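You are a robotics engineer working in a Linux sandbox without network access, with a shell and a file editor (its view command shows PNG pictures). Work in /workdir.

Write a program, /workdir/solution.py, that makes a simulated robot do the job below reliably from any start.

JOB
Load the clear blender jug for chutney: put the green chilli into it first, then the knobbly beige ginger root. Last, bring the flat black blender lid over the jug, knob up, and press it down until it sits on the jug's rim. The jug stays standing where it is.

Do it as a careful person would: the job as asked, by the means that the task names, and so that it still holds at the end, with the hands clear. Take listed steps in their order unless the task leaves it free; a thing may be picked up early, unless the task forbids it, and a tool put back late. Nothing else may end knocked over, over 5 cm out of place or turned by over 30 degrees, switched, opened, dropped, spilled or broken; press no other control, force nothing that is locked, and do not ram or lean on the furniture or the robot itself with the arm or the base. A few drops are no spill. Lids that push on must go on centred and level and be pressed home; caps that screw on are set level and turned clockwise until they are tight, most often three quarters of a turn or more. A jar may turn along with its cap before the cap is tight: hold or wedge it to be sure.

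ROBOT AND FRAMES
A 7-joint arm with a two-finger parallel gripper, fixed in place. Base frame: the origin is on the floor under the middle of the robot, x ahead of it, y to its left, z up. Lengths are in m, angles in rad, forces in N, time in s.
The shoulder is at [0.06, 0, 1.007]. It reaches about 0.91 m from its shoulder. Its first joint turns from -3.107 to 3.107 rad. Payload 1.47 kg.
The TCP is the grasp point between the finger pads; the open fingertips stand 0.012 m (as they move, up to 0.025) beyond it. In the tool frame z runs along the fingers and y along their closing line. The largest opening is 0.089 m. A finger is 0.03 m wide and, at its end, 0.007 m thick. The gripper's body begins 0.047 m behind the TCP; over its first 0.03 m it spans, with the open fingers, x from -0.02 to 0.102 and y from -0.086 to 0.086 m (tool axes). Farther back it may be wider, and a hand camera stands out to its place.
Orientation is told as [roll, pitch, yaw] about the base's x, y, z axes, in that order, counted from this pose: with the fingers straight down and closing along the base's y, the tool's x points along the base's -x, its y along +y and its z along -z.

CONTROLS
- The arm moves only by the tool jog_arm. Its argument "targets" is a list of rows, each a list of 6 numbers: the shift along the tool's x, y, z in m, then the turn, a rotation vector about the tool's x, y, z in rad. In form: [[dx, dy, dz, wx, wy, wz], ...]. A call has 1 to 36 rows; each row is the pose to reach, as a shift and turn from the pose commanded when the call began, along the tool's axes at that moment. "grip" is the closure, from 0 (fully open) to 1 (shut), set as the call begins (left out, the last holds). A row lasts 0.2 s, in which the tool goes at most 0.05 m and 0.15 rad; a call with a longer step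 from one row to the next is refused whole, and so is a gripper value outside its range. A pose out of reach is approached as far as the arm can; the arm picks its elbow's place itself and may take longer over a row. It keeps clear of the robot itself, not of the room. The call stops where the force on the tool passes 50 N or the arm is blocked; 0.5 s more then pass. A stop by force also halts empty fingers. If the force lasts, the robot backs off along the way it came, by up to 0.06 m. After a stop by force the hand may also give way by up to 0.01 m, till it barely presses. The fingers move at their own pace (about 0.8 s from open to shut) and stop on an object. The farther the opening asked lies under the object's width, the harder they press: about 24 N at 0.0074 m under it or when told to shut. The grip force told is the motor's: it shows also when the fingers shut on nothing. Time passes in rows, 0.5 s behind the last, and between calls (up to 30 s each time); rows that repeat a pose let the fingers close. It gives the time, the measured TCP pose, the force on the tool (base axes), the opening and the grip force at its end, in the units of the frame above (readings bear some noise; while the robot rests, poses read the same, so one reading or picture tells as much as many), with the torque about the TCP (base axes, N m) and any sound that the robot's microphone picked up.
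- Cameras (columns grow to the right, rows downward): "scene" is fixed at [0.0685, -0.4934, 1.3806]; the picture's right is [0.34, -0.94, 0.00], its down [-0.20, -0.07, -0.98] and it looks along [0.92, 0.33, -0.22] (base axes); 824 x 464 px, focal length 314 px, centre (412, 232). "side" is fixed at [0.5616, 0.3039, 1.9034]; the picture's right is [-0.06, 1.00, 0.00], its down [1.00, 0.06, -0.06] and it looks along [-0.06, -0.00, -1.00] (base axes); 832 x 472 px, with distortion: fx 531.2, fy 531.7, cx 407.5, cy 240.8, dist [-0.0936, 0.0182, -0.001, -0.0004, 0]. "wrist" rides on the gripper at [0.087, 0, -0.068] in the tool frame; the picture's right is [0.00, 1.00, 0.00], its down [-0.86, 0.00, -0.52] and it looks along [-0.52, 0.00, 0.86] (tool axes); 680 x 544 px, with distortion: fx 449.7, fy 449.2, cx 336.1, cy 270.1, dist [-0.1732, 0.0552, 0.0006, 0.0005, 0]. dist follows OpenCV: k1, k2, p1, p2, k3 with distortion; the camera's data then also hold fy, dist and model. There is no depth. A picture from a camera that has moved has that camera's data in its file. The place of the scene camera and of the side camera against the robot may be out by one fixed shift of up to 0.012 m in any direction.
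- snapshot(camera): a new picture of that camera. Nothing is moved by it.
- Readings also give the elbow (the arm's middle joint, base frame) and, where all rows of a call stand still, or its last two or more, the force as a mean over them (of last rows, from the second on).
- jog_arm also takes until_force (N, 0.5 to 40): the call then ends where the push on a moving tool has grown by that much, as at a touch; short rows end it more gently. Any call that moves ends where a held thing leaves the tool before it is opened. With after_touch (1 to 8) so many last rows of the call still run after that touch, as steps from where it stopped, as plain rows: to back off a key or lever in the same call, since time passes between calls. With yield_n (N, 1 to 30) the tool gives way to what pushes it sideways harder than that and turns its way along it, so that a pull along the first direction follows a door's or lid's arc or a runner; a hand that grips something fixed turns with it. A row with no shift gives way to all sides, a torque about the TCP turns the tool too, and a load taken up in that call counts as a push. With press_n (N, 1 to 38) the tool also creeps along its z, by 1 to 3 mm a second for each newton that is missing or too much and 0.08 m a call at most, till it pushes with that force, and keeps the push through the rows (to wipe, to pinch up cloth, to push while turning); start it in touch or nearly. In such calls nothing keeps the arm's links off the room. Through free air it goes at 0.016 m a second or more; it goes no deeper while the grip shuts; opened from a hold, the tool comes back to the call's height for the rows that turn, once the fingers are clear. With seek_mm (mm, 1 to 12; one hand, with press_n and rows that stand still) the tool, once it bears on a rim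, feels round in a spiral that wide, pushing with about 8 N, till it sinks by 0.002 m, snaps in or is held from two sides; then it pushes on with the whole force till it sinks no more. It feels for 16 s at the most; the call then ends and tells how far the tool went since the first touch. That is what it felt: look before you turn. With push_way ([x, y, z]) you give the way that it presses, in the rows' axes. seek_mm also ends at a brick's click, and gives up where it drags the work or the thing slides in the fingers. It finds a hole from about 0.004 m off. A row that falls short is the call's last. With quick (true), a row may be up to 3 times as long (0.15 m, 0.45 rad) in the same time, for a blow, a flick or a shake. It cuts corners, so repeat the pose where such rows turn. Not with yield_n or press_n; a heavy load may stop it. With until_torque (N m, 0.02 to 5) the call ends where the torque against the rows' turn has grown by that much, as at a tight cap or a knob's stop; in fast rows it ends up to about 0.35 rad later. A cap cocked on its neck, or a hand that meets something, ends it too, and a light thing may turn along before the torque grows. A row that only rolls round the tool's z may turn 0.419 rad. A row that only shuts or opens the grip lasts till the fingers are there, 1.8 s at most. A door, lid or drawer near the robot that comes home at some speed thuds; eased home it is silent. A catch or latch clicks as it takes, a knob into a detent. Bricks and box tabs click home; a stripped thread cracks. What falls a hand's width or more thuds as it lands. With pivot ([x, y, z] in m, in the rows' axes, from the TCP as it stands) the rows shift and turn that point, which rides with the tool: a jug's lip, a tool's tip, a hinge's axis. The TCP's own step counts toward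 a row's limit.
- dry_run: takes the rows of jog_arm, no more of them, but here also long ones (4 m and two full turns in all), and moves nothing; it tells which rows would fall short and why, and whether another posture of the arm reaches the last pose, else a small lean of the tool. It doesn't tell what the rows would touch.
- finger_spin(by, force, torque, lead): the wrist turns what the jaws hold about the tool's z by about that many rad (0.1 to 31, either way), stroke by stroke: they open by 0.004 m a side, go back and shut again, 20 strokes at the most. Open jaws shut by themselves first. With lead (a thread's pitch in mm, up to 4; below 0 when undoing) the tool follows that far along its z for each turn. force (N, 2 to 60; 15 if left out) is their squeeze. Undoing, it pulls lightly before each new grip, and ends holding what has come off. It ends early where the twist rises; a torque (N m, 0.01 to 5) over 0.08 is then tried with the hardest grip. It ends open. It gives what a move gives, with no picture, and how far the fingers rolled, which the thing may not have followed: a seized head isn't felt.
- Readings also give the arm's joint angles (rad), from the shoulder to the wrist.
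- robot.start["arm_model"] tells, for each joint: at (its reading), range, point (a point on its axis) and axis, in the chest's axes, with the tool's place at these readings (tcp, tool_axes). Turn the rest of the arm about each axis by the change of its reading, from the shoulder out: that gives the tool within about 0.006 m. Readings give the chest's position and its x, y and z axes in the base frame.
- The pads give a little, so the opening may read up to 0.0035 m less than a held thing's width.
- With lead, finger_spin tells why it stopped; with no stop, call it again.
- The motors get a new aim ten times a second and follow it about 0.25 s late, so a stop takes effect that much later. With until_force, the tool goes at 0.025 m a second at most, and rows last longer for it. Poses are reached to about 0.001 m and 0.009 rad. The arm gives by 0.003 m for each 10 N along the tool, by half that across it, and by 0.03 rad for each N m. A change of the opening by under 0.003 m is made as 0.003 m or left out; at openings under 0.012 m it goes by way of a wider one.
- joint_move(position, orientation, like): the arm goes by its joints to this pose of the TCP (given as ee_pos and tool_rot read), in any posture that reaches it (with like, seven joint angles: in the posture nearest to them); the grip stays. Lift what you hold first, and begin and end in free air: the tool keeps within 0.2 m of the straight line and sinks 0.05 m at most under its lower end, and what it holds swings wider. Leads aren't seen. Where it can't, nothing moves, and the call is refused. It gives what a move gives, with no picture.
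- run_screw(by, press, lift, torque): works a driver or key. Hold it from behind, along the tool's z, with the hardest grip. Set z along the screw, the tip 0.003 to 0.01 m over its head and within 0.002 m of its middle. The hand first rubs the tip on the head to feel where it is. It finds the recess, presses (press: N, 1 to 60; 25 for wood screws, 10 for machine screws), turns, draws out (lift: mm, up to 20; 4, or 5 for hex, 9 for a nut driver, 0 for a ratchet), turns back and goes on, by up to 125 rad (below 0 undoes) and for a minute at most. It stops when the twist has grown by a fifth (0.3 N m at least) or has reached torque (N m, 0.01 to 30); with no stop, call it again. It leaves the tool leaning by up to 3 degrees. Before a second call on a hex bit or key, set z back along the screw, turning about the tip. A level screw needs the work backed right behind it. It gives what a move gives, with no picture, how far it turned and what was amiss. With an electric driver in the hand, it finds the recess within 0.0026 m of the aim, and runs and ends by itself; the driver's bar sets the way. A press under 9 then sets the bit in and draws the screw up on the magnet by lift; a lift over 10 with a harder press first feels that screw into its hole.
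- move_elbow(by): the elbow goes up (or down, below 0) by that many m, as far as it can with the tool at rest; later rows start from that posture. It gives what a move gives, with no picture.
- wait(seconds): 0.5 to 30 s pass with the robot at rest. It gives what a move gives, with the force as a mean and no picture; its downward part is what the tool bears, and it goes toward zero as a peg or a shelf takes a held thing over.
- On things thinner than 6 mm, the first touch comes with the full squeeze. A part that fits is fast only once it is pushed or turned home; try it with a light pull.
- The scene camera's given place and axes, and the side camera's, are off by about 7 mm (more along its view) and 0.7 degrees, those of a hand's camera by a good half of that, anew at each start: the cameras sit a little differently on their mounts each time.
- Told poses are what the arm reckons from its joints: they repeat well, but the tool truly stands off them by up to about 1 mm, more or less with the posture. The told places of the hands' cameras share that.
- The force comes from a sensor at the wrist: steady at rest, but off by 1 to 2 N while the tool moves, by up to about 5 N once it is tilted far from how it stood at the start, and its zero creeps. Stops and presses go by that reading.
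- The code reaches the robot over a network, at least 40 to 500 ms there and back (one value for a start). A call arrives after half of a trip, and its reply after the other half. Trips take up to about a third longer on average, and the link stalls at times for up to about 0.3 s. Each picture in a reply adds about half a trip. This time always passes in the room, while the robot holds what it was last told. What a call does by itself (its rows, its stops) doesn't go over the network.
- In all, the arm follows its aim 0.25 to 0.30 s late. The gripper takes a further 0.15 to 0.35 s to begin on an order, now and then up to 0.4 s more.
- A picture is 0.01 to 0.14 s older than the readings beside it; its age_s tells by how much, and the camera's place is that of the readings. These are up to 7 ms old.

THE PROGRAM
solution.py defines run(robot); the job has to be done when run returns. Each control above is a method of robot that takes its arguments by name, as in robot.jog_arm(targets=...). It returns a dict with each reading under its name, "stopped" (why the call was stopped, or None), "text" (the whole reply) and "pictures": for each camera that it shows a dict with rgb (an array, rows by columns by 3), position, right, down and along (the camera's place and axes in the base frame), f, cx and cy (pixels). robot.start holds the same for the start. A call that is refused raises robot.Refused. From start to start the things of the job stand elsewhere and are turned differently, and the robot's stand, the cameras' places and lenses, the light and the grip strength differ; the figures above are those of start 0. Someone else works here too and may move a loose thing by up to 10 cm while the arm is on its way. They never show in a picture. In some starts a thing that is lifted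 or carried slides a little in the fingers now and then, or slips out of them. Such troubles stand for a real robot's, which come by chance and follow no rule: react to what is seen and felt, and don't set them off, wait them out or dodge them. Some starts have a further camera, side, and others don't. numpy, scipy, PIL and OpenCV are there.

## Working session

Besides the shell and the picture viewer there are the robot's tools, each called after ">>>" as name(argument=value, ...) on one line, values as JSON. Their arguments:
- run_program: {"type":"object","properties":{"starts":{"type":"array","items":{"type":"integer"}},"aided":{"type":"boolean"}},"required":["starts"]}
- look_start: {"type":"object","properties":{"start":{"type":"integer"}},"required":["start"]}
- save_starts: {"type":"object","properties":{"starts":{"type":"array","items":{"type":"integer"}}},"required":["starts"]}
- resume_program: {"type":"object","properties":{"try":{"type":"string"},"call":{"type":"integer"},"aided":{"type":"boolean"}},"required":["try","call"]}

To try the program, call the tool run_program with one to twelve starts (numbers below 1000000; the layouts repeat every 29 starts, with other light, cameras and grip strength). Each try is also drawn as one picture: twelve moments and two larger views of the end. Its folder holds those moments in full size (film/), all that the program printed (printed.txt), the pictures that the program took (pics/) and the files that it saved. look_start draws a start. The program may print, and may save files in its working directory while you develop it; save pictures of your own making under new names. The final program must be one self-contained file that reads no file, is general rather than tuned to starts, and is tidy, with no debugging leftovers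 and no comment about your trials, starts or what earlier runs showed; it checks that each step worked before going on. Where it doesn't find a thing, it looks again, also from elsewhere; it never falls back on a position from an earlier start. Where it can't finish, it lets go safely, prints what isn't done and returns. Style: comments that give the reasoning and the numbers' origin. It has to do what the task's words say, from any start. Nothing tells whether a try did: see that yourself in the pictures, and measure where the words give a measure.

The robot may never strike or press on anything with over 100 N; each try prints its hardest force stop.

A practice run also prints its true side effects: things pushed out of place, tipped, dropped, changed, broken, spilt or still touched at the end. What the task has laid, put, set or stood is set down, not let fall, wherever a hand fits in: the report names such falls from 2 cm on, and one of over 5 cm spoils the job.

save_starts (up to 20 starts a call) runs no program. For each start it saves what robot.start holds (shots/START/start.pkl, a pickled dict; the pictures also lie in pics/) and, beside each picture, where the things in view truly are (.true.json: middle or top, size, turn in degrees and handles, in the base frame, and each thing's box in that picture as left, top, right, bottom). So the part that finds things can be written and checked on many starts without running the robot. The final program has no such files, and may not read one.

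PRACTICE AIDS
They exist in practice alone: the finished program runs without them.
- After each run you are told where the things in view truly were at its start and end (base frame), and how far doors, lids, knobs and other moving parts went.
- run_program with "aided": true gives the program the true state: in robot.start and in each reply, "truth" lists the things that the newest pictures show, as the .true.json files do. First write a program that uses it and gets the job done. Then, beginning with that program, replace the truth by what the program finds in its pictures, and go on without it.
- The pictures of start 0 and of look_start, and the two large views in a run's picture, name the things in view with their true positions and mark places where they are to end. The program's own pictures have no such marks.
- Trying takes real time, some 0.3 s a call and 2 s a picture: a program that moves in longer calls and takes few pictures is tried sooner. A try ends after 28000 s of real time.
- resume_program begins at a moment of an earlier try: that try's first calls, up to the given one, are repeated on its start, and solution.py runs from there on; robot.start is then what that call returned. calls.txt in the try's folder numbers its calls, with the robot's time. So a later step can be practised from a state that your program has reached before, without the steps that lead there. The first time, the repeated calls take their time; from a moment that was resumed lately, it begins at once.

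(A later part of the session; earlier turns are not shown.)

```bash
cd /workdir && sed -n 470,930p solution.py
```

```text
    for view, side in itertools.product(views, (-1, 1)):
        across = np.cross(along, line - view.at)
        flank = line + side * HANDLE_TUBE * across / np.linalg.norm(across, axis=-1, keepdims=True)
        pixels = view.project(flank)
        total = total + view.agreement(pixels, view.project(flank + along) - pixels).mean(1)
        seen = seen + view.sees(pixels).mean(1)
    return angles[np.argmax(total / (seen + 1))]


def find_lid(views, centre, half):
    """The foot of a lid that lies on the centre's level, or partly on a utensil, or None."""
    for rise in (0, 0.005, 0.01, 0.015):
        foot = ring_search(views, LID_RINGS, centre + rise * UP, half)
        if foot is not None:
            return foot
    return None


def lid_outline(foot):
    """The worktop that the lid and its shadow hide in a slanting view."""
    return circles(foot[None], UP[None], LID_RADIUS + 0.012, 0, 24)[0]


def fit_lid(views, foot, normal, shift, tilt):
    """The lid's foot, normal and match near a guess that may be off by so much shift and tilt.

    A random search that narrows in on the best matches, first in blurred pictures, where an edge
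    draws from farther off.
    """
    random = np.random.default_rng(0)
    u = np.cross(normal, [0.6, 0.8, 0.0])
    u /= np.linalg.norm(u)
    across = np.array([u, np.cross(normal, u)])
    # The lid is varied about the middle of its edge, so that shift and tilt hardly mix.
    edge = LID_RINGS[0][1]

    def lids(x):
        normals = normal + x[:, 3:] @ across
        normals /= np.linalg.norm(normals, axis=1, keepdims=True)
        return foot + edge * (normal - normals) + x[:, :3], normals

    spread = np.array([shift] * 3 + [tilt] * 2) / 2
    mean, cover = np.zeros(5), np.diag(spread ** 2)
    for blur in (4, 4, 4, 2, 2, 2, 0, 0, 0, 0, 0):
        x = random.multivariate_normal(mean, cover, 1500)
        total, seen = ring_match(views, LID_RINGS, *lids(x), blur)
        best = x[np.argsort(-total / (seen + 0.1))[:40]]
        mean, cover = best.mean(0), 2.5 * np.cov(best.T) + np.diag((spread / 200) ** 2)
    feet, normals = lids(mean[None])
    total, seen = ring_match(views, LID_RINGS, feet, normals)
    return feet[0], normals[0], total[0] / (seen[0] + 0.1)


def worktop_colour(views):
    """The colour of the dark grey that fills most of the pictures; it shows the colour cast."""
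    pixels = np.vstack([v.rgb[::4, ::4][v.free[::4, ::4]] for v in views]).astype(np.float32)
    dark = pixels[pixels.mean(1) < np.percentile(pixels.mean(1), 60)]
    return np.median(dark, axis=0) + 1


def food_mask(view, name, grey):
    """Pixels of the food's colour.  Without the cast, red : green : blue is about 0.5 : 1 : 0.37
    on the chilli and 1.2 : 1 : 0.64 on the ginger; the bounds lie halfway to grey and to wood."""
    red, green, blue = cv2.split(cv2.GaussianBlur(view.rgb, (0, 0), 0.8) / (grey / grey.mean()) + 2)
    if name == "chilli":
        return (green > 1.18 * red) & (green > 1.3 * blue) & (green > 22)
    return (red > 1.38 * blue) & (green > 1.22 * blue) & (red > 1.04 * green) & (red < 1.42 * green) & (red > 60)


def food_blobs(view, name, grey):
    """The outlines, in pixels, of the patches that have the food's colour."""
    def outlines(mask):
        mask = bridged(mask, GLOSS * view.K[0, 0] / EYE)
        found = cv2.findContours(mask, cv2.RETR_EXTERNAL, cv2.CHAIN_APPROX_NONE)[0]
        return [outline for outline in found if cv2.contourArea(outline) >= 150]

    blobs, light = [], cv2.GaussianBlur(view.rgb[..., 1], (0, 0), 0.8)
    for outline in outlines(food_mask(view, name, grey) & view.free):
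        inside = cv2.drawContours(np.zeros_like(light), [outline], 0, 1, -1) > 0
        # The ginger is twice as bright as the worktop or more; oil has its hue but is dark.
        if name == "chilli" or np.median(view.rgb[inside, 0]) > 1.9 * grey[0]:
            blobs.append(outline)
        # Its image in the stove's steel front may join it, and is half as bright as the ginger.
        bright = inside & (light > 0.6 * np.percentile(light[inside], 75))
        if name == "ginger" and bright.sum() < 0.85 * inside.sum() and light[bright].mean() > 2.5 * grey[1]:
            blobs += outlines(bright)
    return [outline[:, 0].astype(float) for outline in blobs]


class Food:
    """A food's outline on the level of its middle, from its outline in a view."""

    def __init__(self, name, view, pixels, z):
        self.name, self.view, self.pixels = name, view, pixels
        self.outline = view.on_level(pixels, z)
        moments = cv2.moments((self.outline[:, :2] * 1000).astype(np.float32))
        self.area = max(moments["m00"], 1e-6) / 1e6
        self.middle = np.array([moments["m10"] / self.area / 1e9, moments["m01"] / self.area / 1e9, z])
        self.angle = 0.5 * np.arctan2(2 * moments["mu11"], moments["mu20"] - moments["mu02"])
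        self.length = np.ptp(self.outline @ compass(self.angle))
        self.whole = all(view.sees(pixels + step).all() for step in itertools.product((-3, 3), repeat=2))

    def likeness(self):
        """1 at the food's own size, 0.6 at a quarter more or less area or a sixth in length."""
        own = FOODS[self.name]
        off = np.log(self.area / own["area"]) / 0.25, np.log(self.length / own["length"] + 1e-6) / 0.17
        return np.exp(-0.5 * np.square(off).sum())

    def core(self):
        """Points at least 2 mm inside the outline: they show the food's colour from any side."""
        polygon = (self.outline[:, :2] * 1000).astype(np.float32)
        grid = plan_grid(self.middle, 0.07, 0.003).reshape(-1, 2)
        grid = grid[[cv2.pointPolygonTest(polygon, tuple(1000 * p), True) > 2 for p in grid]]
        return at_height(grid, self.middle[2])


def find_food(views, name, grey, top, near=None, least=0.1):
    """The food on the worktop that most views agree on, as the view from most nearly above shows
    it, or None.  Things of its colour at other heights don't line up between the views."""
    z = top + FOODS[name]["thick"] / 2
    found = [Food(name, view, pixels, z) for view in views for pixels in food_blobs(view, name, grey)]
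    found = [f for f in found if f.likeness() > least / 5]
    if near is not None:                        # twice as far as someone may have moved it
        found = [f for f in found if np.linalg.norm(f.middle - near) < 0.2]
    groups = [[g for g in found if np.linalg.norm(g.middle - f.middle) < 0.025] for f in found]
    group = max(groups, key=lambda foods: sum(f.likeness() for f in foods), default=[])
    if sum(f.likeness() for f in group) < least:
        return None
    return max(group, key=lambda f: f.whole + 0.5 * f.likeness() - 3 * np.linalg.norm((f.view.at - f.middle)[:2]))


def coverage(view, food, grey):
    """How much of the food's place, as far as the view sees it, still shows the food's colour."""
    points = food.core()
    pixels = view.project(points)
    pixels = pixels[view.sees(pixels)]
    if len(pixels) < 5:
        return 0.0
    scale = view.K[0, 0] / np.linalg.norm(points - view.at, axis=1).min()
    return view.read(bridged(food_mask(view, food.name, grey), GLOSS * scale) > 0, pixels).mean()


def low_clutter(view, middle, own, grey, top):
    """Points of the utensils near a thing with this middle and its own mask in the view: whatever
    else is strongly coloured, or thin and bright."""
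    grid, level = plan_grid(middle, 0.15, 0.002), top + UTENSIL / 2
    plan, valid = view.plan(view.rgb, grid, level)
    plan = plan / (grey / grey.mean()) + 4
    light = cv2.GaussianBlur(plan.mean(2), (0, 0), 0.8)
    coloured = plan.max(2) > 1.6 * plan.min(2)
    glinting = light > 1.9 * ndimage.grey_opening(light, size=9)
    own = view.plan(own.astype(np.float32), grid, level)[0] > 0.2
    patches, _ = ndimage.label((coloured | glinting) & valid & ~ndimage.binary_dilation(own, iterations=2))
    # A patch of under 1 cm^2 is a glint on the worktop or the chilli's pale stalk.
    places = grid[(patches > 0) & (np.bincount(patches.ravel())[patches] > 25)]
    return np.vstack([at_height(places, top + z) for z in np.arange(UTENSIL, 0, -0.004)])


def grips_on(food, widely):
    """Ways to pinch the food, best first: (cost, middle, direction across the pads, width).

    A good pinch touches at two points that face each other, well inside the 0.03 m wide pads,
    on a line through the food's middle of mass.  Sought widely, its ends count too.
    """
    # A slim food is swung square to the pads, so only a stout one may be taken well askew.
    grips, stout = [], food.area / food.length > 0.025
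    most_turn, most_slide = 1.5 if widely and stout else 0.5, 0.06 if widely else 0.036
    for turn, slide in itertools.product(np.arange(-most_turn, most_turn + 0.05, 0.1),
                                         np.arange(-most_slide, most_slide + 0.002, 0.004)):
        along, across = compass(food.angle + turn), compass(food.angle + turn + np.pi / 2)
        x, y = (food.outline - food.middle) @ along - slide, (food.outline - food.middle) @ across
        under, waist = abs(x) < 0.016, y[abs(x) < 0.003]
        if len(waist) < 4:
            continue
        x, y = x[under], y[under]
        left, right = x[y > y.max() - 0.0012], x[y < y.min() + 0.0012]
        width = np.ptp(y)
        skew = max(left.min() - right.max(), right.min() - left.max(), 0) / width
        outermost = max(abs(left).min(), abs(right).min())
        if np.ptp(waist) > 0.007 and width < FULL_GAP - 0.012 and skew < 0.5:
            askew = abs(turn) * (0.5 if stout and width > 0.04 else 4)
            thin = max(0.014 - np.ptp(waist), 0) / 0.002
            # A cost of 1 is as bad as a grip 0.02 m off the middle of mass.
            cost = abs(slide) / 0.02 + 4 * skew + max(outermost - 0.007, 0) / 0.008 + askew + thin
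            middle = food.middle + slide * along + across * (y.max() + y.min()) / 2
            grips.append((cost, middle, food.angle + turn, width))
    # Of grips within 7 mm and 0.2 rad of each other, the best stands for all.
    distinct = []
    for grip in sorted(grips, key=lambda grip: grip[0]):
        if all(np.linalg.norm(grip[1] - g[1]) > 0.007 or abs(grip[2] - g[2]) > 0.21 for g in distinct):
            distinct.append(grip)
    return distinct[:70 if widely else 16]


def lowered(poses, gap, width, ground):
    """Poses with the TCP at a grip's middle, shifted so that the fingertips skim the ground with the
    pads on both sides of that middle; and how far each lets the fingertips reach past it."""
    tools, lean, height = axes_of(poses), abs(poses[:, 4]) + 1e-6, poses[:, 2] - ground - SKIM
    # A leaning pad stands on a corner.  The food goes in the middle of the pad's level cut at its
    # height, which runs from one long edge to the tip's edge or to the other long edge.
    behind = height * np.tan(lean)
    cut = (np.minimum(height / np.tan(lean), 0.03 / np.cos(lean) - behind) - behind) / 2
    side = np.where(poses[:, 4] > 0, -1.0, 1.0)
    in_pad = np.c_[side * (0.015 - cut * np.cos(lean) - height * np.sin(lean)), 0 * cut,
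                   tip_reach(width) + cut * np.sin(lean) - height * np.cos(lean)]
    places = poses[:, :3] - np.einsum("nij,nj->ni", tools, in_pad)
    corners = np.array([(x, y * (g / 2 + 0.007), tip_reach(g)) for g in (gap, width)
                        for x in (-0.015, 0.015) for y in (-1, 1)])
    rise = ground + SKIM - places[:, 2] - (tools[:, 2] @ corners.T).min(1)
    places -= tools[:, :, 2] * (rise / -tools[:, 2, 2])[:, None]
    return np.c_[places, poses[:, 3:]], height - rise


def behind_food(food, angles, way, lane):
    """Poses, one for each set of angles, in which shut fingers skim the ground 6 mm behind the food,
    ready to push it this way and so far to the left of its middle; and how far each finger's slope
    hangs over its toe, the part that meets the food's flank."""
    thick, left = FOODS[food.name]["thick"], np.cross(UP, way)
    poses = np.c_[np.zeros((len(angles), 3)), angles]
    # The four edges of the shut fingers, which thicken by 1 mm in 4 on either side.
    edges = np.array([(x, y * (0.007 + up / 4), tip_reach(0) - up)
                      for x in (-0.015, 0.015) for y in (-1, 1) for up in np.arange(0, 0.04, 0.002)])
    points = edges @ axes_of(poses).transpose(0, 2, 1)
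    rise = SKIM - points[..., 2].min(1)
    ahead, aside, height = points @ way, points @ left, points[..., 2] + rise[:, None]
    toe, beside = height < 0.6 * thick, height < thick + 0.003
    toe_front, front = (np.where(part, ahead, -1).max(1, keepdims=True) for part in (toe, beside))
    leading = toe & (ahead > toe_front - 0.003)
    across = lane - (aside * leading).sum(1, keepdims=True) / leading.sum(1, keepdims=True)
    x, y = (food.outline - food.middle) @ way, (food.outline - food.middle) @ left - across
    in_lane = ((y > np.where(beside, aside, 1).min(1, keepdims=True) - 0.005)
               & (y < np.where(beside, aside, -1).max(1, keepdims=True) + 0.005))
    along = np.where(in_lane, x, 1).min(1, keepdims=True) - 0.006 - front
    poses[:, :3] = food.middle + along * way + across * left + (rise[:, None] - thick / 2) * UP
    return poses, (front - toe_front)[:, 0]


# ==== The arm ====================================================================================

class Arm:
    """Moves the hand through poses and keeps its last readings."""

    def __init__(self, robot):
        self.robot = robot
        model = robot.start["arm_model"]
        joints, tcp, along = np.array(model["point"]), np.array(model["tcp"]), np.array(model["axis"][6])
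        chest = np.array(robot.start["chest axes"]).T
        self.shoulder = robot.start["chest position"] + chest @ joints[1]
        self.upper, self.fore = np.linalg.norm(joints[3] - joints[1]), np.linalg.norm(joints[5] - joints[3])
        # The forearm is cranked: its axis dips by this much under the line from elbow to wrist.
        self.crank = np.arccos((joints[5] - joints[3]) @ model["axis"][4] / self.fore)
        self.wrist_back = (tcp - joints[5]) @ along
        self.wrist_aside = np.linalg.norm(tcp - joints[5] - self.wrist_back * along)
        self.note(robot.start)
        self.asked = self.gap           # the opening last asked for

    def note(self, reply):
        roll, lean, yaw = reply["tool_rot"]
        self.pose = np.r_[reply["ee_pos"], roll, lean, self.heading_at(reply["ee_pos"], yaw - np.pi)]
        self.gap, self.reply = reply["finger_gap"], reply
        return reply

    def bearing(self, point):
        return direction(self.shoulder, point)

    def distance(self, points):
        return np.linalg.norm(np.asarray(points)[..., :2] - self.shoulder[:2], axis=-1)

    def heading_at(self, point, heading):
        """The last joint is in the middle of its range when the camera faces away from the robot,
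        so headings are counted within half a turn of that."""
        return self.bearing(point) + wrap(heading - self.bearing(point))

    def around(self, bearing, distance, z, lean, turn=0.0):
        x, y, _ = self.shoulder + distance * compass(bearing)
        return np.array([x, y, z, 0, lean, bearing + turn])

    def wrists(self, poses):
        """Where the wrist joint is when it lies as near to the shoulder as it can."""
        along = axes_of(poses)[..., 2]
        back = poses[..., :3] - self.wrist_back * along
        inward = self.shoulder - back
        inward = inward - along * (inward * along).sum(-1, keepdims=True)
        return back + self.wrist_aside * inward / np.linalg.norm(inward, axis=-1, keepdims=True)

    def spare_reach(self, poses):
        """How far the arm is from being stretched, or folded to under 0.28 m."""
        length = np.linalg.norm(self.wrists(poses) - self.shoulder, axis=-1)
        return np.minimum(self.upper + self.fore - length, length - 0.28)

    def wrist_bend(self, poses):
        """The angle between the forearm and the fingers, with the elbow up.  Near zero, two joints
        line up and have to spin against each other, and the hand may sway."""
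        x, y, z = np.moveaxis(self.wrists(poses) - self.shoulder, -1, 0)
        out, length = np.hypot(x, y), np.sqrt(x * x + y * y + z * z)
        cosine = (self.fore ** 2 + length ** 2 - self.upper ** 2) / (2 * self.fore * length)
        rise = np.arctan2(z, out) - np.arccos(np.clip(cosine, -1, 1)) - self.crank
        forearm = np.stack([np.cos(rise) * x / out, np.cos(rise) * y / out, np.sin(rise)], -1)
        return np.arccos(np.clip((forearm * axes_of(poses)[..., 2]).sum(-1), -1, 1))

    def rows(self, poses):
        tool = axes_of(self.pose)
        turns = Rotation.from_matrix(tool.T @ axes_of(poses)).as_rotvec()
        return np.c_[(poses[:, :3] - self.pose[:3]) @ tool, turns].tolist()

    def can_follow(self, way):
        reply = self.robot.dry_run(targets=self.rows(steps([self.pose, *way], 0.1, 0.3)[:36]))
        return "row" not in str(reply.get("would fall short", "")).split("(")[0]

    def follow(self, way):
        """Go through these poses in free air."""
        # Rows count from the commanded pose, which a press leaves too deep; a second go mends that.
        for leg in (way, way[-1:]):
            poses = steps([self.pose, *leg], *ROW)
            poses = np.vstack([poses, poses[-1]])   # a row to settle in, so that pictures are sharp
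            for start in range(0, len(poses), 36):
                self.note(self.robot.jog_arm(targets=self.rows(poses[start:start + 36])))
                if self.reply["stopped"]:
                    raise Setback("a move was stopped: " + self.reply["stopped"])
            if not self.misses(way[-1], 0.008):
                return
        raise Setback("the arm fell short of a pose")

    def misses(self, pose, limit):
        turn = Rotation.from_matrix(axes_of(self.pose).T @ axes_of(pose)).magnitude()
        return np.linalg.norm(self.pose[:3] - pose[:3]) > limit or turn > 10 * limit

    def settle(self, pose):
        """Take out what a long move leaves over: its rows count from a pose known to 0.009 rad."""
        for _ in range(2):
            if self.misses(pose, 0.0012):
                self.follow([pose])

    def feel(self, pose, step=0.003):
        """Creep to the pose; True if something was touched on the way.  The arm stops 0.25 s late,
        so at 3 mm a row it presses 4 mm, or about 12 N, past a touch."""
        poses = steps([self.pose, pose], step, 0.03)
        for start in range(0, len(poses), 36):
            self.note(self.robot.jog_arm(targets=self.rows(poses[start:start + 36]), until_force=TOUCH))
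            if self.reply["stopped"]:
                return True
        return False

    def nudge(self, shift):
        """Shift the commanded pose by a few mm, whatever the hand is leaning on."""
        self.note(self.robot.jog_arm(targets=self.rows(moved(self.pose, shift)[None])))

    def press_down(self, force):
        way = (axes_of(self.pose).T @ -UP).tolist()
        return self.note(self.robot.jog_arm(targets=[[0.0] * 6] * 8, press_n=force, push_way=way))

    def set_gap(self, gap):
        self.asked = float(np.clip(gap, 0, FULL_GAP))
        self.note(self.robot.jog_arm(targets=[[0.0] * 6], grip=1 - self.asked / FULL_GAP))

    def pinch(self, gap):
        """Close from this opening on until the pads press with 8 N.  The jaws' smallest step, 3 mm,
        adds 12 N at the most, so the squeeze stays under 20 N."""
        while gap > 0.002:
            self.set_gap(gap)
            if self.reply["grip_force"] > 8:
                return
            gap -= 0.0031

    def rest(self):
        """Give fingers that have lost their load, and the load itself, a second to come to rest."""
        self.note(self.robot.wait(seconds=1.0))

    def holds(self):
        """Fingers that have lost their load go slack or shut, and no load is thinner than 6 mm."""
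        return self.gap > 0.006 and self.reply["grip_force"] > 2

    def swing_to(self, pose):
        """Go to a pose by the joints, into the posture with the elbow up and the wrist unwound."""
        like = [float(self.bearing(pose)), -0.2, 0.0, 1.8, 0.0, 1.0, float(self.bearing(pose) - pose[5])]
        orientation = [float(pose[3]), float(pose[4]), float(wrap(pose[5] + np.pi))]
        try:
            self.note(self.robot.joint_move(position=pose[:3].tolist(), orientation=orientation, like=like))
        except self.robot.Refused:
            self.follow([pose])


# ==== The job ====================================================================================

class Job:
    def __init__(self, robot):
        self.robot, self.arm = robot, Arm(robot)
        self.mount = np.zeros(6)
        self.top = self.grey = None     # the worktop's height and colour
        self.views = []                 # the survey's pictures
        self.jug = self.handle = None   # the jug's foot, and the direction of its handle
        self.jug_match = JUG_MATCH      # the match that bears out the jug's place in the next view
        self.edge = None                # the worktop's front edge
        self.tall = cKDTree(np.zeros((0, 3)))   # points of the tall things on the worktop
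        self.places = {}                # where the loose things were last seen
        self.low_things = []            # their outlines, wherever they hid the worktop in a picture
        self.load = None                # spheres of the held thing, in the tool frame
        self.load_name = None
        self.lid_in_hand = None         # the held lid's foot and normal, in the tool frame
        self.taken_at = None            # the pose in which it was taken, the one before, the opening
        self.turnovers = []             # the first pose of each try at turning the lid over

    # ---- Moving clear of things -----------------------------------------------------------------

    def spheres(self, poses, gap):
        """The hand, its load and the wrist joint at these poses: middles and radii."""
        poses = np.atleast_2d(poses)
        body = hand_spheres(gap) if self.load is None else np.vstack([hand_spheres(gap), self.load])
        middles = poses[:, None, :3] + body[:, :3] @ axes_of(poses).transpose(0, 2, 1)
        return np.concatenate([middles, self.arm.wrists(poses)[:, None]], 1), np.r_[body[:, 3], 0.07]

    def from_jug(self, points, hollow=False):
        """How far points are from the jug and its handle.  A hollow jug may be reached into."""
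        local = points - self.jug
        out = np.hypot(local[..., 0], local[..., 1]) - np.interp(local[..., 2], *JUG_WALL)
        out = abs(out + 0.002) - 0.002 if hollow else out
        clear = beside_and_over(out, local[..., 2] - JUG_HEIGHT)
        for point in handle_line(self.jug, self.handle, 14):
            clear = np.minimum(clear, np.linalg.norm(points - point, axis=-1) - HANDLE_TUBE - 0.002)
        return clear

    def from_things(self, points, hollow=False, lid=True):
        """How far points are from the jug and the lid."""
        clear = self.from_jug(points, hollow)
        if lid and "lid" in self.places:
            local = points - self.places["lid"]
            out = np.hypot(local[..., 0], local[..., 1]) - LID_RADIUS
            clear = np.minimum(clear, beside_and_over(out, local[..., 2] - LID_HEIGHT))
        return clear

    def room(self, poses, gap, hollow=False, lid=True):
        """Per pose, the hand's clearance from the jug and the lid."""
        points, radii = self.spheres(poses, gap)
        if self.jug is None:
            return points[..., 2].min(1) - (self.top + JUG_HEIGHT)
        return (self.from_things(points, hollow, lid) - radii).min(1)

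    def intrusion(self, poses, gap, obstacles, margin):
        """Per pose, how far the hand comes within the margin of a tree of obstacle points."""
        points, radii = self.spheres(poses, gap)
        depths = [margin + r - obstacles.query(points[:, radii == r], distance_upper_bound=margin + r)[0].min(1)
                  for r in np.unique(radii)]
        return np.maximum(np.max(depths, axis=0), 0)

    def map_round(self, place, views):
        """Map the worktop between a place and the jug, from the survey and views from above it."""
        self.edge, tall = map_worktop([*self.views, *views], self.top, (place + self.jug) / 2, self.arm.shoulder,
                                      self.low_things)
        self.tall = cKDTree(tall[self.from_jug(tall) > 0.03])     # the jug is known better

    def from_tall(self, places):
        """How far places on the worktop are from the tall things, at the height of the hand's body."""
        return self.tall.query(at_height(places[..., :2], self.top + 0.09))[0]

    def crowding(self, places):
        """How ill a food lies there for being picked up: 1 for each 0.02 m that an open, upright hand
        lacks from the jug, the lid, the tall things, the worktop's edge or the end of the arm's reach."""
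        lacks = [0.17 - np.linalg.norm((places - self.jug)[..., :2], axis=-1), 0.11 - self.from_tall(places),
                 0.07 - inset(self.edge, places), self.arm.distance(places) - 0.74]
        if "lid" in self.places:
            lacks.append(0.14 - np.linalg.norm((places - self.places["lid"])[..., :2], axis=-1))
```

```bash
cd /workdir && sed -n 930,1370p solution.py
```

```text
            lacks.append(0.14 - np.linalg.norm((places - self.places["lid"])[..., :2], axis=-1))
        return np.maximum(lacks, 0).sum(0) / 0.02

    def raised(self, pose, height):
        """The pose raised until all of the hand and its load is so high over the worktop."""
        points, radii = self.spheres(pose, self.arm.gap)
        return moved(pose, UP * max(self.top + height - (points[0, :, 2] - radii).min(), 0))

    def lifted(self, pose):
        """The pose raised to pass over the jug, and drawn in as far as the arm's reach asks."""
        pose = self.raised(pose, JUG_HEIGHT + 0.04)
        while self.arm.spare_reach(pose) < 0.006 and self.arm.distance(pose) > 0.55:
            pose = moved(pose, -0.005 * compass(self.arm.bearing(pose)))
        return pose

    def clearances(self, way):
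        """The least clearance along a way from the jug and the lid, and from other tall things; zero
        if it leaves the arm's reach.  Its ends may lie close to something: what counts there is only
        that it gets clear as it goes, by 1 mm in 10."""
        poses = np.vstack([way[0], steps(way, 0.012, 0.06)])
        if self.arm.spare_reach(poses[1:]).min() < min(0.003, self.arm.spare_reach(way[0]) - 0.001):
            return np.zeros(2)
        gap = self.arm.gap
        clear = np.array([self.room(poses, gap), 0.02 - self.intrusion(poses, gap, self.tall, 0.02)])
        gone = np.r_[0, np.linalg.norm(np.diff(poses[:, :3], axis=0), axis=1).cumsum()]
        enough = np.minimum(clear[:, :1] + 0.1 * gone, clear[:, -1:] + 0.1 * (gone[-1] - gone)) - 0.002
        return np.minimum(np.where(clear < enough, clear, np.inf).min(1), MARGINS)

    def ways(self, start, goal):
        """Ways between two poses, simple ones first, then detours at random for cramped places."""
        back, ahead = backed(start, 0.08), backed(goal, 0.08)
        yield from ([goal], [self.lifted(start), goal], [self.lifted(goal), goal],
                    [self.lifted(start), self.lifted(goal), goal],
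                    [back, self.lifted(back), goal], [self.lifted(start), self.lifted(ahead), ahead, goal],
                    [back, self.lifted(back), self.lifted(ahead), ahead, goal])
        random = np.random.default_rng(0)

        def detour(pose):
            """From a low pose a little aside, then up, leaning so that the arm reaches there.  From a
            high one toward the robot, as a stretched arm has no reach to spare for turning the hand."""
            if pose[2] > self.top + JUG_HEIGHT:
                inward = -random.uniform(0, 0.1) * compass(self.arm.bearing(pose))
                return [moved(self.lifted(pose), inward + random.uniform(0, 0.02) * UP)]
            aside = pose + random.uniform([-0.06, -0.06, 0, 0, 0, -0.3], [0.06, 0.06, 0.1, 0, 0.3, 0.3])
            lean, heading = random.uniform([-0.2, 0], [0.9, 1])
            return [aside, self.lifted(np.r_[aside[:3], 0, lean, start[5] + heading * (goal[5] - start[5])])]

        for _ in range(60):
            yield [*detour(start), *detour(goal)[::-1], goal]

    def route(self, start, goal):
        """The simplest way that keeps the margins; failing that the best one, or None if that comes
        within 5 mm of the jug."""
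        rated = []
        for way in self.ways(start, goal):
            clear = self.clearances([start, *way])
            if (clear >= MARGINS).all():
                return way
            if clear[0] > 0.005:
                rated.append((clear.sum(), way))
        return max(rated, key=lambda option: option[0])[1] if rated else None

    def hazard(self, way):
        """A measure of the harm if the load fell on this way: over the worktop's edge, where the
        arm can't reach it, or onto the lid.  Things bounce by about a quarter of their fall."""
        poses = steps(way, *ROW)
        margin = inset(self.edge, poses)
        if "lid" in self.places:
            margin = np.minimum(margin, np.linalg.norm(poses[:, :2] - self.places["lid"][:2], axis=1) - 0.03)
        bounce = 0.01 + 0.22 * (poses[:, 2] - self.top)
        # The first term makes every row high up count a little, wherever it is.
        return (6 * bounce ** 2 + np.exp(-0.5 * (np.maximum(margin, 0) / bounce) ** 2)).sum()

    def low_route(self, goal):
        """A way for the load that stays just over the utensils till it is beside the jug, and rises
        where a fall would do the least harm.  None if no such way beats rising on the spot."""
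        arm = self.arm
        start = self.raised(arm.pose, UTENSIL + 0.022)
        rise = UP * (self.raised(start, JUG_HEIGHT + 0.04)[2] - start[2])
        begin, ways = (np.linalg.norm(start[:2] - self.jug[:2]), direction(self.jug, start), start[5]), []
        for out, swing, heading in itertools.product((0.13, 0.16, 0.19, 0.22), np.linspace(-1.6, 1.6, 17),
                                                     (start[5], goal[5])):
            # The low part curves round the jug.
            low = [np.r_[(self.jug + r * compass(a))[:2], start[2:5], h]
                   for r, a, h in np.linspace(begin, (out, begin[1] + swing, heading), 4)]
            ways.append([arm.pose, *low, moved(low[-1], rise)])
        hazards = np.array([self.hazard([*way, goal]) for way in ways])
        for k in np.argsort(hazards)[:(hazards < self.hazard([arm.pose, moved(start, rise), goal])).sum()]:
            rest = (self.clearances(ways[k]) >= MARGINS).all() and self.route(ways[k][-1], goal)
            if rest and arm.can_follow(ways[k][1:] + rest):
                return ways[k][1:] + rest
        return None

    def go(self, goal):
        """Move to a pose clear of things, and make sure that a load has come along."""
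        arm = self.arm
        carrying_up = self.load is not None and arm.pose[2] < self.top + JUG_HEIGHT < goal[2]
        way = (carrying_up and self.low_route(goal)) or self.route(arm.pose, goal)
        if way is None:
            raise Setback("there is no clear way for the hand")
        arm.follow(way)
        self.check_hold()

    def check_hold(self):
        if self.load is None:
            return
        if self.arm.reply["grip_force"] < 5:        # a tapered thing has slid toward its thin end
            self.arm.pinch(self.arm.asked - 0.0031)
        if not self.arm.holds():
            raise Setback("the %s slipped out of the fingers" % self.load_name)

    # ---- Looking --------------------------------------------------------------------------------

    def snap(self, hide_load=True):
        arm = self.arm
        view = View(self.robot.snapshot(camera="wrist")["pictures"]["wrist"], arm.pose, arm.gap, self.mount)
        if self.load is not None and hide_load:
            skin = np.vstack([self.load[:, :3] + way * self.load[:, 3:] for way in (*np.eye(3), *-np.eye(3))])
            view.hide(arm.pose[:3] + skin @ axes_of(arm.pose).T)
        return view

    def clear_sight(self):
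        """Open empty fingers out of the picture's middle.  They need free air for that."""
        if self.load is None and self.arm.asked < FULL_GAP:
            self.arm.set_gap(FULL_GAP)

    def look_at(self, point, back=0.0, aside=0.0, height=EYE):
        """A view of a point from so high over the worktop, and as nearly so far toward the robot
        and to the left as the arm reaches.  The point is put a little above the picture's middle,
        where the fingers don't cover it."""
        bearing = self.arm.bearing(point)
        ahead, left = compass(bearing), compass(bearing + np.pi / 2)
        for short in back + np.array(sorted(np.arange(-0.2, 0.4, 0.02), key=abs)):
            eye = np.r_[point[:2], self.top + height] - short * ahead + aside * left
            pose = np.r_[eye, 0, CAMERA_TILT + np.arctan2(short, eye[2] - point[2]) - 0.06, bearing]
            pose = moved(pose, -axes_of(pose) @ CAMERA)
            if self.arm.spare_reach(pose) > 0.015:
                break
        self.go(pose)
        self.clear_sight()
        # Move by move the elbow drifts sideways, till the first joint meets its limit.
        if self.load is None and abs(self.arm.reply["joint angles"][2]) > 0.4:
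            self.arm.swing_to(pose)
        return self.snap()

    def look_round(self, point):
        """Views of a point from above and from two sides, for what one view leaves open."""
        return [self.look_at(point, back, aside, 0.46) for back, aside in ((0, 0), (0.08, 0.1), (0.08, -0.1))]

    def sweep(self, bearings, lean=0.62):
        """Pictures along an arc at the height at which the hand starts; from there each takes in
        0.8 by 0.6 m of a worktop, the outer half of the arm's reach."""
        views = []
        for bearing in bearings:
            self.arm.swing_to(self.arm.around(bearing, 0.48, self.arm.shoulder[2] + 0.22, lean))
            views.append(self.snap())
        return views

    def survey(self, shift):
        """Calibrate the camera and find the jug, the lid and the foods; shift turns all bearings."""
        arm, low = self.arm, self.arm.shoulder[2] + 0.135
        arm.set_gap(FULL_GAP)
        # The worktop runs along the robot's front and left side.
        views = self.sweep(np.array([1.65, 1.25, 0.8, 0.35, -0.1]) + shift)
        # Views from three other sides tell a turn of the camera's mount from a shift.
        for pose in (arm.around(0.3 + shift, 0.52, low, 0.1, -1.5), arm.around(0.6 + shift, 0.38, low, 0.9),
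                     arm.around(0.95 + shift, 0.5, low, 0.1, 1.5)):
            arm.follow([pose])
            views.append(self.snap())
        self.mount, self.top = calibrate(views)
        for view in views:
            view.remount(self.mount)
        self.views, self.grey = views, worktop_colour(views)
        for name in ("jug", "lid", *FOODS):
            place = self.spot(name, views)
            if place is not None:
                self.places[name] = place
        if "jug" in self.places:
            self.jug = self.places.pop("jug")
            self.handle = handle_direction(views, self.jug)
        else:
            self.find_jug()

    def get_ready(self):
        """Survey, and do it over if that fails."""
        for shift in (0, 0.2, -0.2):
            try:
                return self.survey(shift)
            except Setback as setback:
                print(setback)
        raise GiveUp("the worktop couldn't be surveyed")

    def spot(self, name, views):
        """Where these views show the thing on the worktop, or None."""
        if name in FOODS:
            food = find_food(views, name, self.grey, self.top)
            self.low_things += [food.outline] if food else []
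            return food and food.middle
        eyes = np.array([view.at[:2] for view in views])
        middle, half = np.r_[(eyes.min(0) + eyes.max(0)) / 2, self.top], np.ptp(eyes, axis=0).max() / 2 + 0.3
        if name == "jug":
            return ring_search(views, JUG_RINGS, middle, half)
        foot = find_lid(views, middle, half)
        self.low_things += [] if foot is None else [lid_outline(foot)]
        return foot

    def search(self, name):
        """Look for a lost thing, first along the worktop, then all round and farther out."""
        print("looking for the", name)
        self.arm.follow([self.lifted(self.arm.pose)])
        self.clear_sight()
        # The pictures of one sweep overlap by about half.
        for bearings, lean in (((-0.2, 0.2, 0.6, 1.0, 1.4, 1.8), 0.62), (np.linspace(2.0, -1.2, 9), 0.8)):
            place = self.spot(name, self.sweep(bearings, lean))
            if place is not None:
                return place
        raise GiveUp("the %s is nowhere to be seen" % name)

    def find_jug(self):
        """Find the jug and its handle anew, from three sides."""
        near, self.jug = self.jug, None
        for _ in range(2):
            near = self.search("jug") if near is None else near
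            views = self.look_round(near)
            near = ring_search(views, JUG_RINGS, near, 0.2)
            if near is not None:
                self.jug, self.handle = near, handle_direction(views, near)
                return
        raise Setback("the jug doesn't show from close by")

    def check_jug(self, view):
        """Whether the view bears out the jug's place.  If not, the hand goes to look at the jug."""
        view = view.without(np.any([food_mask(view, name, self.grey) for name in FOODS], axis=0))
        foot, match, share = ring_refine([view], JUG_RINGS, self.jug)
        enough, self.jug_match = self.jug_match, JUG_MATCH
        # Under a quarter of the rings says nothing either way; 4 mm is the lid's play.
        if share >= 0.25 and match > enough:
            return True
        foot = ring_search([view], JUG_RINGS, self.jug, 0.15)
        if share < 0.25 if foot is None else np.linalg.norm(foot - self.jug) < 0.004:
            return True
        print("the jug may have been moved")
        before, self.jug = self.jug, self.jug if foot is None else foot
        self.arm.follow([self.lifted(self.arm.pose)])
        self.find_jug()
        if np.linalg.norm(self.jug - before) < 0.003:
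            self.jug_match = 0.6 * match    # it hasn't, so that view just shows it poorly
        return False

    def follow_lid(self, view):
        """Note the lid's place anew if the view shows it, as someone may have moved it by 0.1 m."""
        if "lid" in self.places:
            foot = find_lid([view], np.r_[self.places["lid"][:2], self.top], 0.11)
            # Without its knob in sight, an arc of the lid's edge may be taken for another.
            if foot is not None and view.sees(view.project(foot + LID_HEIGHT * UP)):
                self.places["lid"] = foot
                self.low_things.append(lid_outline(foot))

    # ---- The foods ------------------------------------------------------------------------------

    def vantage(self, place, used):
        """A new place for the camera over a food: right above it, or as far off as it takes to see
        past the jug's wall and handle, which lean over a food at its foot."""
        spots = at_height(plan_grid(place, 0.05, 0.0125), self.top + 0.015).reshape(-1, 3)
        eyes = at_height(plan_grid(place, 0.2, 0.025), self.top + EYE).reshape(-1, 3)
        sights = np.linspace(spots[:, None], eyes, 40)[:22]             # as high as the jug is
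        hidden = (self.from_jug(sights) < 0).any(0).mean(0)
        too_far = np.maximum(self.arm.distance(eyes) - max(self.arm.distance(place), 0.7), 0)
        # A tenth of the place hidden is as bad as a view from 0.14 m aside, or 0.02 m out of reach.
        costs = hidden + 0.7 * np.linalg.norm((eyes - place)[:, :2], axis=1) + 5 * too_far
        for eye in used:
            costs += np.linalg.norm(eyes - eye, axis=1) < 0.06
        return eyes[costs.argmin()]

    def locate_food(self, name):
        """The food as a view from above shows it."""
        place = self.places.pop(name, None)
        for _ in range(3):
            place, used = self.search(name) if place is None else place, []
            for _ in range(4):
                eye, bearing = self.vantage(place, used), self.arm.bearing(place)
                view = self.look_at(place, back=(place - eye) @ compass(bearing),
                                    aside=(eye - place) @ compass(bearing + np.pi / 2))
                if not self.check_jug(view):
                    continue
                # Here a part of it will do, as a hint where to look next.
                food = find_food([view], name, self.grey, self.top, place, least=0.003)
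                if food is None:
                    break
                aimed_at, place = np.linalg.norm((food.middle - place)[:2]) < 0.03, food.middle
                if aimed_at and food.whole and food.likeness() > 0.1:
                    self.places[name] = place
                    self.low_things.append(food.outline)
                    self.follow_lid(view)
                    self.map_round(place, [view])
                    return food
                used += [eye] * int(aimed_at)
            place = None
        raise GiveUp("the %s doesn't show whole from above" % name)

    def plan_grasps(self, food, low, tried):
        """Grasps with their costs.  Upright ones hold best; the hand leans only to reach far out or
        to keep clear of things."""
        arm, thick, cramped = self.arm, FOODS[food.name]["thick"], self.crowding(food.middle) > 1
        widely = cramped or bool(tried)
        # Beyond the wider range of leans, the camera or the wrist would meet the worktop.
        leans = np.linspace(-0.6, 1.05, 12) if widely else np.linspace(-0.45, 0.9, 10)
        rolls, options = np.linspace(-0.2, 0.2, 5), []
        for (cost, middle, angle, width), slack in itertools.product(grips_on(food, widely), (0.02, 0.008)):
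            gap = min(width + slack, FULL_GAP)
            headings = [arm.heading_at(middle, angle + flip) for flip in (0, np.pi)]
            poses = np.array([np.r_[middle, angles] for angles in itertools.product(rolls, leans, headings)])
            poses, bite = lowered(poses, gap, width, food.middle[2] - thick / 2)
            # A grip near one end, or with one finger raised, won't carry; the ginger may even shoot out.
            makeshift = cramped & ((np.linalg.norm(middle - food.middle) > 0.025) | (abs(poses[:, 3]) > 0.05))
            # The costs are weighed so that 1 is as bad as a grip 0.02 m off the food's middle.
            costs = (cost + 0.7 * (slack < 0.01) + 4 * poses[:, 4] ** 2 + 10 * abs(poses[:, 3])
                     + DETOUR * makeshift * (food.name == "ginger"))
            for plan, blame in tried:
                if isinstance(plan, Grasp):
                    costs += blame * (0.5 + (abs(poses[:, 4:] - plan.pose[4:]) < [0.2, 0.6]).all(1))
            costs += np.where(bite > 0.002, self.strain([poses, backed(poses)], gap), np.inf)
            usable = np.flatnonzero(np.isfinite(costs))
            # A utensil that only the closed fingers meet would be picked up along with the food.
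            in_ways = np.maximum(*(self.intrusion(poses[usable], g, low, 0.001) for g in (gap, width)))
            for k, in_way in zip(usable, in_ways):
                # A raised finger would pass over the utensil that it is to nudge aside.
                if in_way < 0.001 or slack < 0.01 and abs(poses[k, 3]) < 0.05:
                    grasp = Grasp(poses[k], gap, width, in_way, makeshift[k])
                    options.append((costs[k] + min(in_way / 0.001, 3), grasp))
        return options

    def strain(self, stages, gap):
        """What it costs to turn the wrist far, to stretch it or the arm and to come close to things, for
        plans that each pass through one pose of every stage; infinite for those that can't be done."""
        arm = self.arm
        turn = abs(stages[0][:, 5] - [arm.bearing(pose) for pose in stages[0]])
        reach = np.min([arm.spare_reach(poses) for poses in stages], axis=0)
        bend = np.min([arm.wrist_bend(poses) for poses in stages], axis=0)
        room, crowded = np.full(len(turn), np.inf), np.zeros(len(turn))
        # The last joint turns by 3.1 rad either way; poses are reached to about 2 mm.
        usable = (turn < 2.9) & (reach > 0.004)
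        for poses in stages:
            room[usable] = np.minimum(room[usable], self.room(poses[usable], gap))
            usable &= room > 0.004
            crowded[usable] = np.maximum(crowded[usable], self.intrusion(poses[usable], gap, self.tall, 0.01))
            usable &= crowded < 0.01
        costs = (0.2 * turn + 3 * np.maximum(turn - 2.3, 0) + np.maximum(0.02 - reach, 0) / 0.01
                 + np.maximum(BEND - bend, 0) / 0.2 + (np.maximum(0.02 - room, 0) + crowded) / 0.005)
        return np.where(usable, costs, np.inf)

    def slides(self, food, low, lengths):
        """The shifts that take the food to a better place without running it into the jug or the lid
        or near the edge: (the cost of that place and of utensils in the way, shift)."""
        now, outline = self.crowding(food.middle), food.outline[::5]
        for angle, length in itertools.product(np.linspace(0, 2 * np.pi, 24, endpoint=False), lengths):
            shifts = np.linspace(0, length, 9)[:, None] * compass(angle)
            crowding, swept = self.crowding(food.middle + shifts), outline + shifts[:, None]
            clear = np.minimum(self.from_things(swept), inset(self.edge, swept) - 0.02).min(1)
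            # It has to gain 0.014 m of room, and may lose 0.01 m on the way.
            better = crowding[-1] < now - 0.7 and crowding.max() < now + 0.5
            if better and clear.min() > min(clear[0], 0.005) - 0.002:
                yield crowding[-1] + 3 * (low.query(swept[1:])[0] < 0.003).any(1).mean(), shifts[-1]

    def plan_pushes(self, food, low, tried):
        """Pushes with their costs.  Shut fingers fit where open ones don't, and a food goes straight
        ahead of them the better, the nearer to its middle they meet it."""
        headings = self.arm.bearing(food.middle) + np.linspace(-2.8, 2.8, 15)
        angles = np.array(list(itertools.product(np.linspace(-0.4, 0.4, 5), np.linspace(-0.5, 0.75, 6), headings)))
        tilts, plans = 3 * angles[:, 1] ** 2 + 6 * angles[:, 0] ** 2, []
        for (cost, shift), lane in itertools.product(self.slides(food, low, (0.045, 0.09)), (0, 0.012, -0.012)):
            way = shift / np.linalg.norm(shift)
            poses, overhang = behind_food(food, angles, way, lane)
            behind = (food.middle - poses[:, :3]) @ way
            costs = DETOUR + cost + tilts + abs(lane) / 0.015 + abs(behind) / 0.04 + overhang / 0.005
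            for plan, blame in tried:
                if isinstance(plan, Push):
                    costs += blame * (0.5 + (np.linalg.norm((poses - plan.pose)[:, :2], axis=1) < 0.015))
            # The fingers go 0.01 m before the food starts to move.
            plans += [(costs[k], Push(poses[k], 0.0, shift + 0.01 * way)) for k in np.flatnonzero(behind > 0)]
        plans.sort(key=lambda plan: plan[0])
        options = []
        # Clearances take long to work out, so that is done in batches, the cheapest pushes first.
        for start in range(0, len(plans), 500):
            least, pushes = zip(*plans[start:start + 500])
            poses, shifts = np.array([p.pose for p in pushes]), np.array([p.shift for p in pushes])
            stages = [poses, moved(poses, shifts), moved(poses, shifts / 2), backed(poses)]
            costs = least + self.strain(stages, 0.0)
            usable = np.flatnonzero(np.isfinite(costs))
            usable = usable[self.intrusion(poses[usable], 0.0, low, 0.002) == 0]
            options += [(costs[k], pushes[k]) for k in usable]
            if len(options) > 25 and min(option[0] for option in options) < least[-1]:
                break                           # the rest can't be cheaper
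        return options

    def choose(self, options, above):
        """Of (cost, plan) pairs, the cheapest plan whose pose, its first item, and the pose above that
        the arm finds it can follow to."""
        for _, plan in sorted(options, key=lambda option: option[0])[:25]:
            way = self.route(self.arm.pose, above(plan[0]))
            if way is not None and self.arm.can_follow([*way, plan[0]]):
                return plan
        raise Setback("no pose for the hand is both clear and within reach")

    def take_food(self, name, tried):
        """Pick the food up, rather in another way than those tried in vain: (plan, its blame)."""
        arm = self.arm
        food, lid = self.locate_food(name), self.places.get("lid")
        # A finger and its play take up 0.02 m.
        if lid is not None and np.linalg.norm((food.outline - lid)[:, :2], axis=1).min() < LID_RADIUS + 0.02:
            self.shift_lid(food.middle)
            raise Setback("the lid lay too close to the " + name)
        own = food_mask(food.view, name, self.grey)
        low = cKDTree(low_clutter(food.view, food.middle, own, self.grey, self.top))
        options = self.plan_grasps(food, low, tried)
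        if all(cost > DETOUR or grasp.makeshift for cost, grasp in options):
            # Unseen worktop is mapped as something tall, so more views may show more room.
            self.map_round(food.middle, [food.view, *self.look_round(food.middle)])
            options = self.plan_grasps(food, low, tried) + self.plan_pushes(food, low, tried)
        plan = self.choose(options, backed)
        arm.set_gap(plan.gap)
        self.go(backed(plan.pose))
        arm.settle(backed(plan.pose))
        tried.append((plan, 0.5))               # the food may just show poorly from here
        if coverage(self.snap(), food, self.grey) < 0.75:
            raise Setback("the %s isn't where it was" % name)
        tried[-1] = (plan, 2.0)
        if isinstance(plan, Push):
            self.push_clear(food, plan)
            raise Setback("the %s lay too cramped to be taken at once" % name)
        self.straddle(food, plan)
        self.close_on(food, plan, low)
        tried[-1] = (plan, 0.5)                 # a slip from here on says little against the pose
        # The load is modelled as spheres 6 mm inside its outline, which reach 3 mm beyond it.
        rim = food.outline[::max(len(food.outline) // 40, 1)]
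        rim = rim + (food.middle - rim) * (0.006 / np.linalg.norm(food.middle - rim, axis=1, keepdims=True))
        self.load = np.c_[(rim - arm.pose[:3]) @ axes_of(arm.pose), np.full(len(rim), 0.009)]
        self.load_name, self.taken_at = name, (arm.pose, backed(plan.pose), plan.gap)
        del self.places[name]
        arm.follow([backed(plan.pose)])
        self.check_hold()
```

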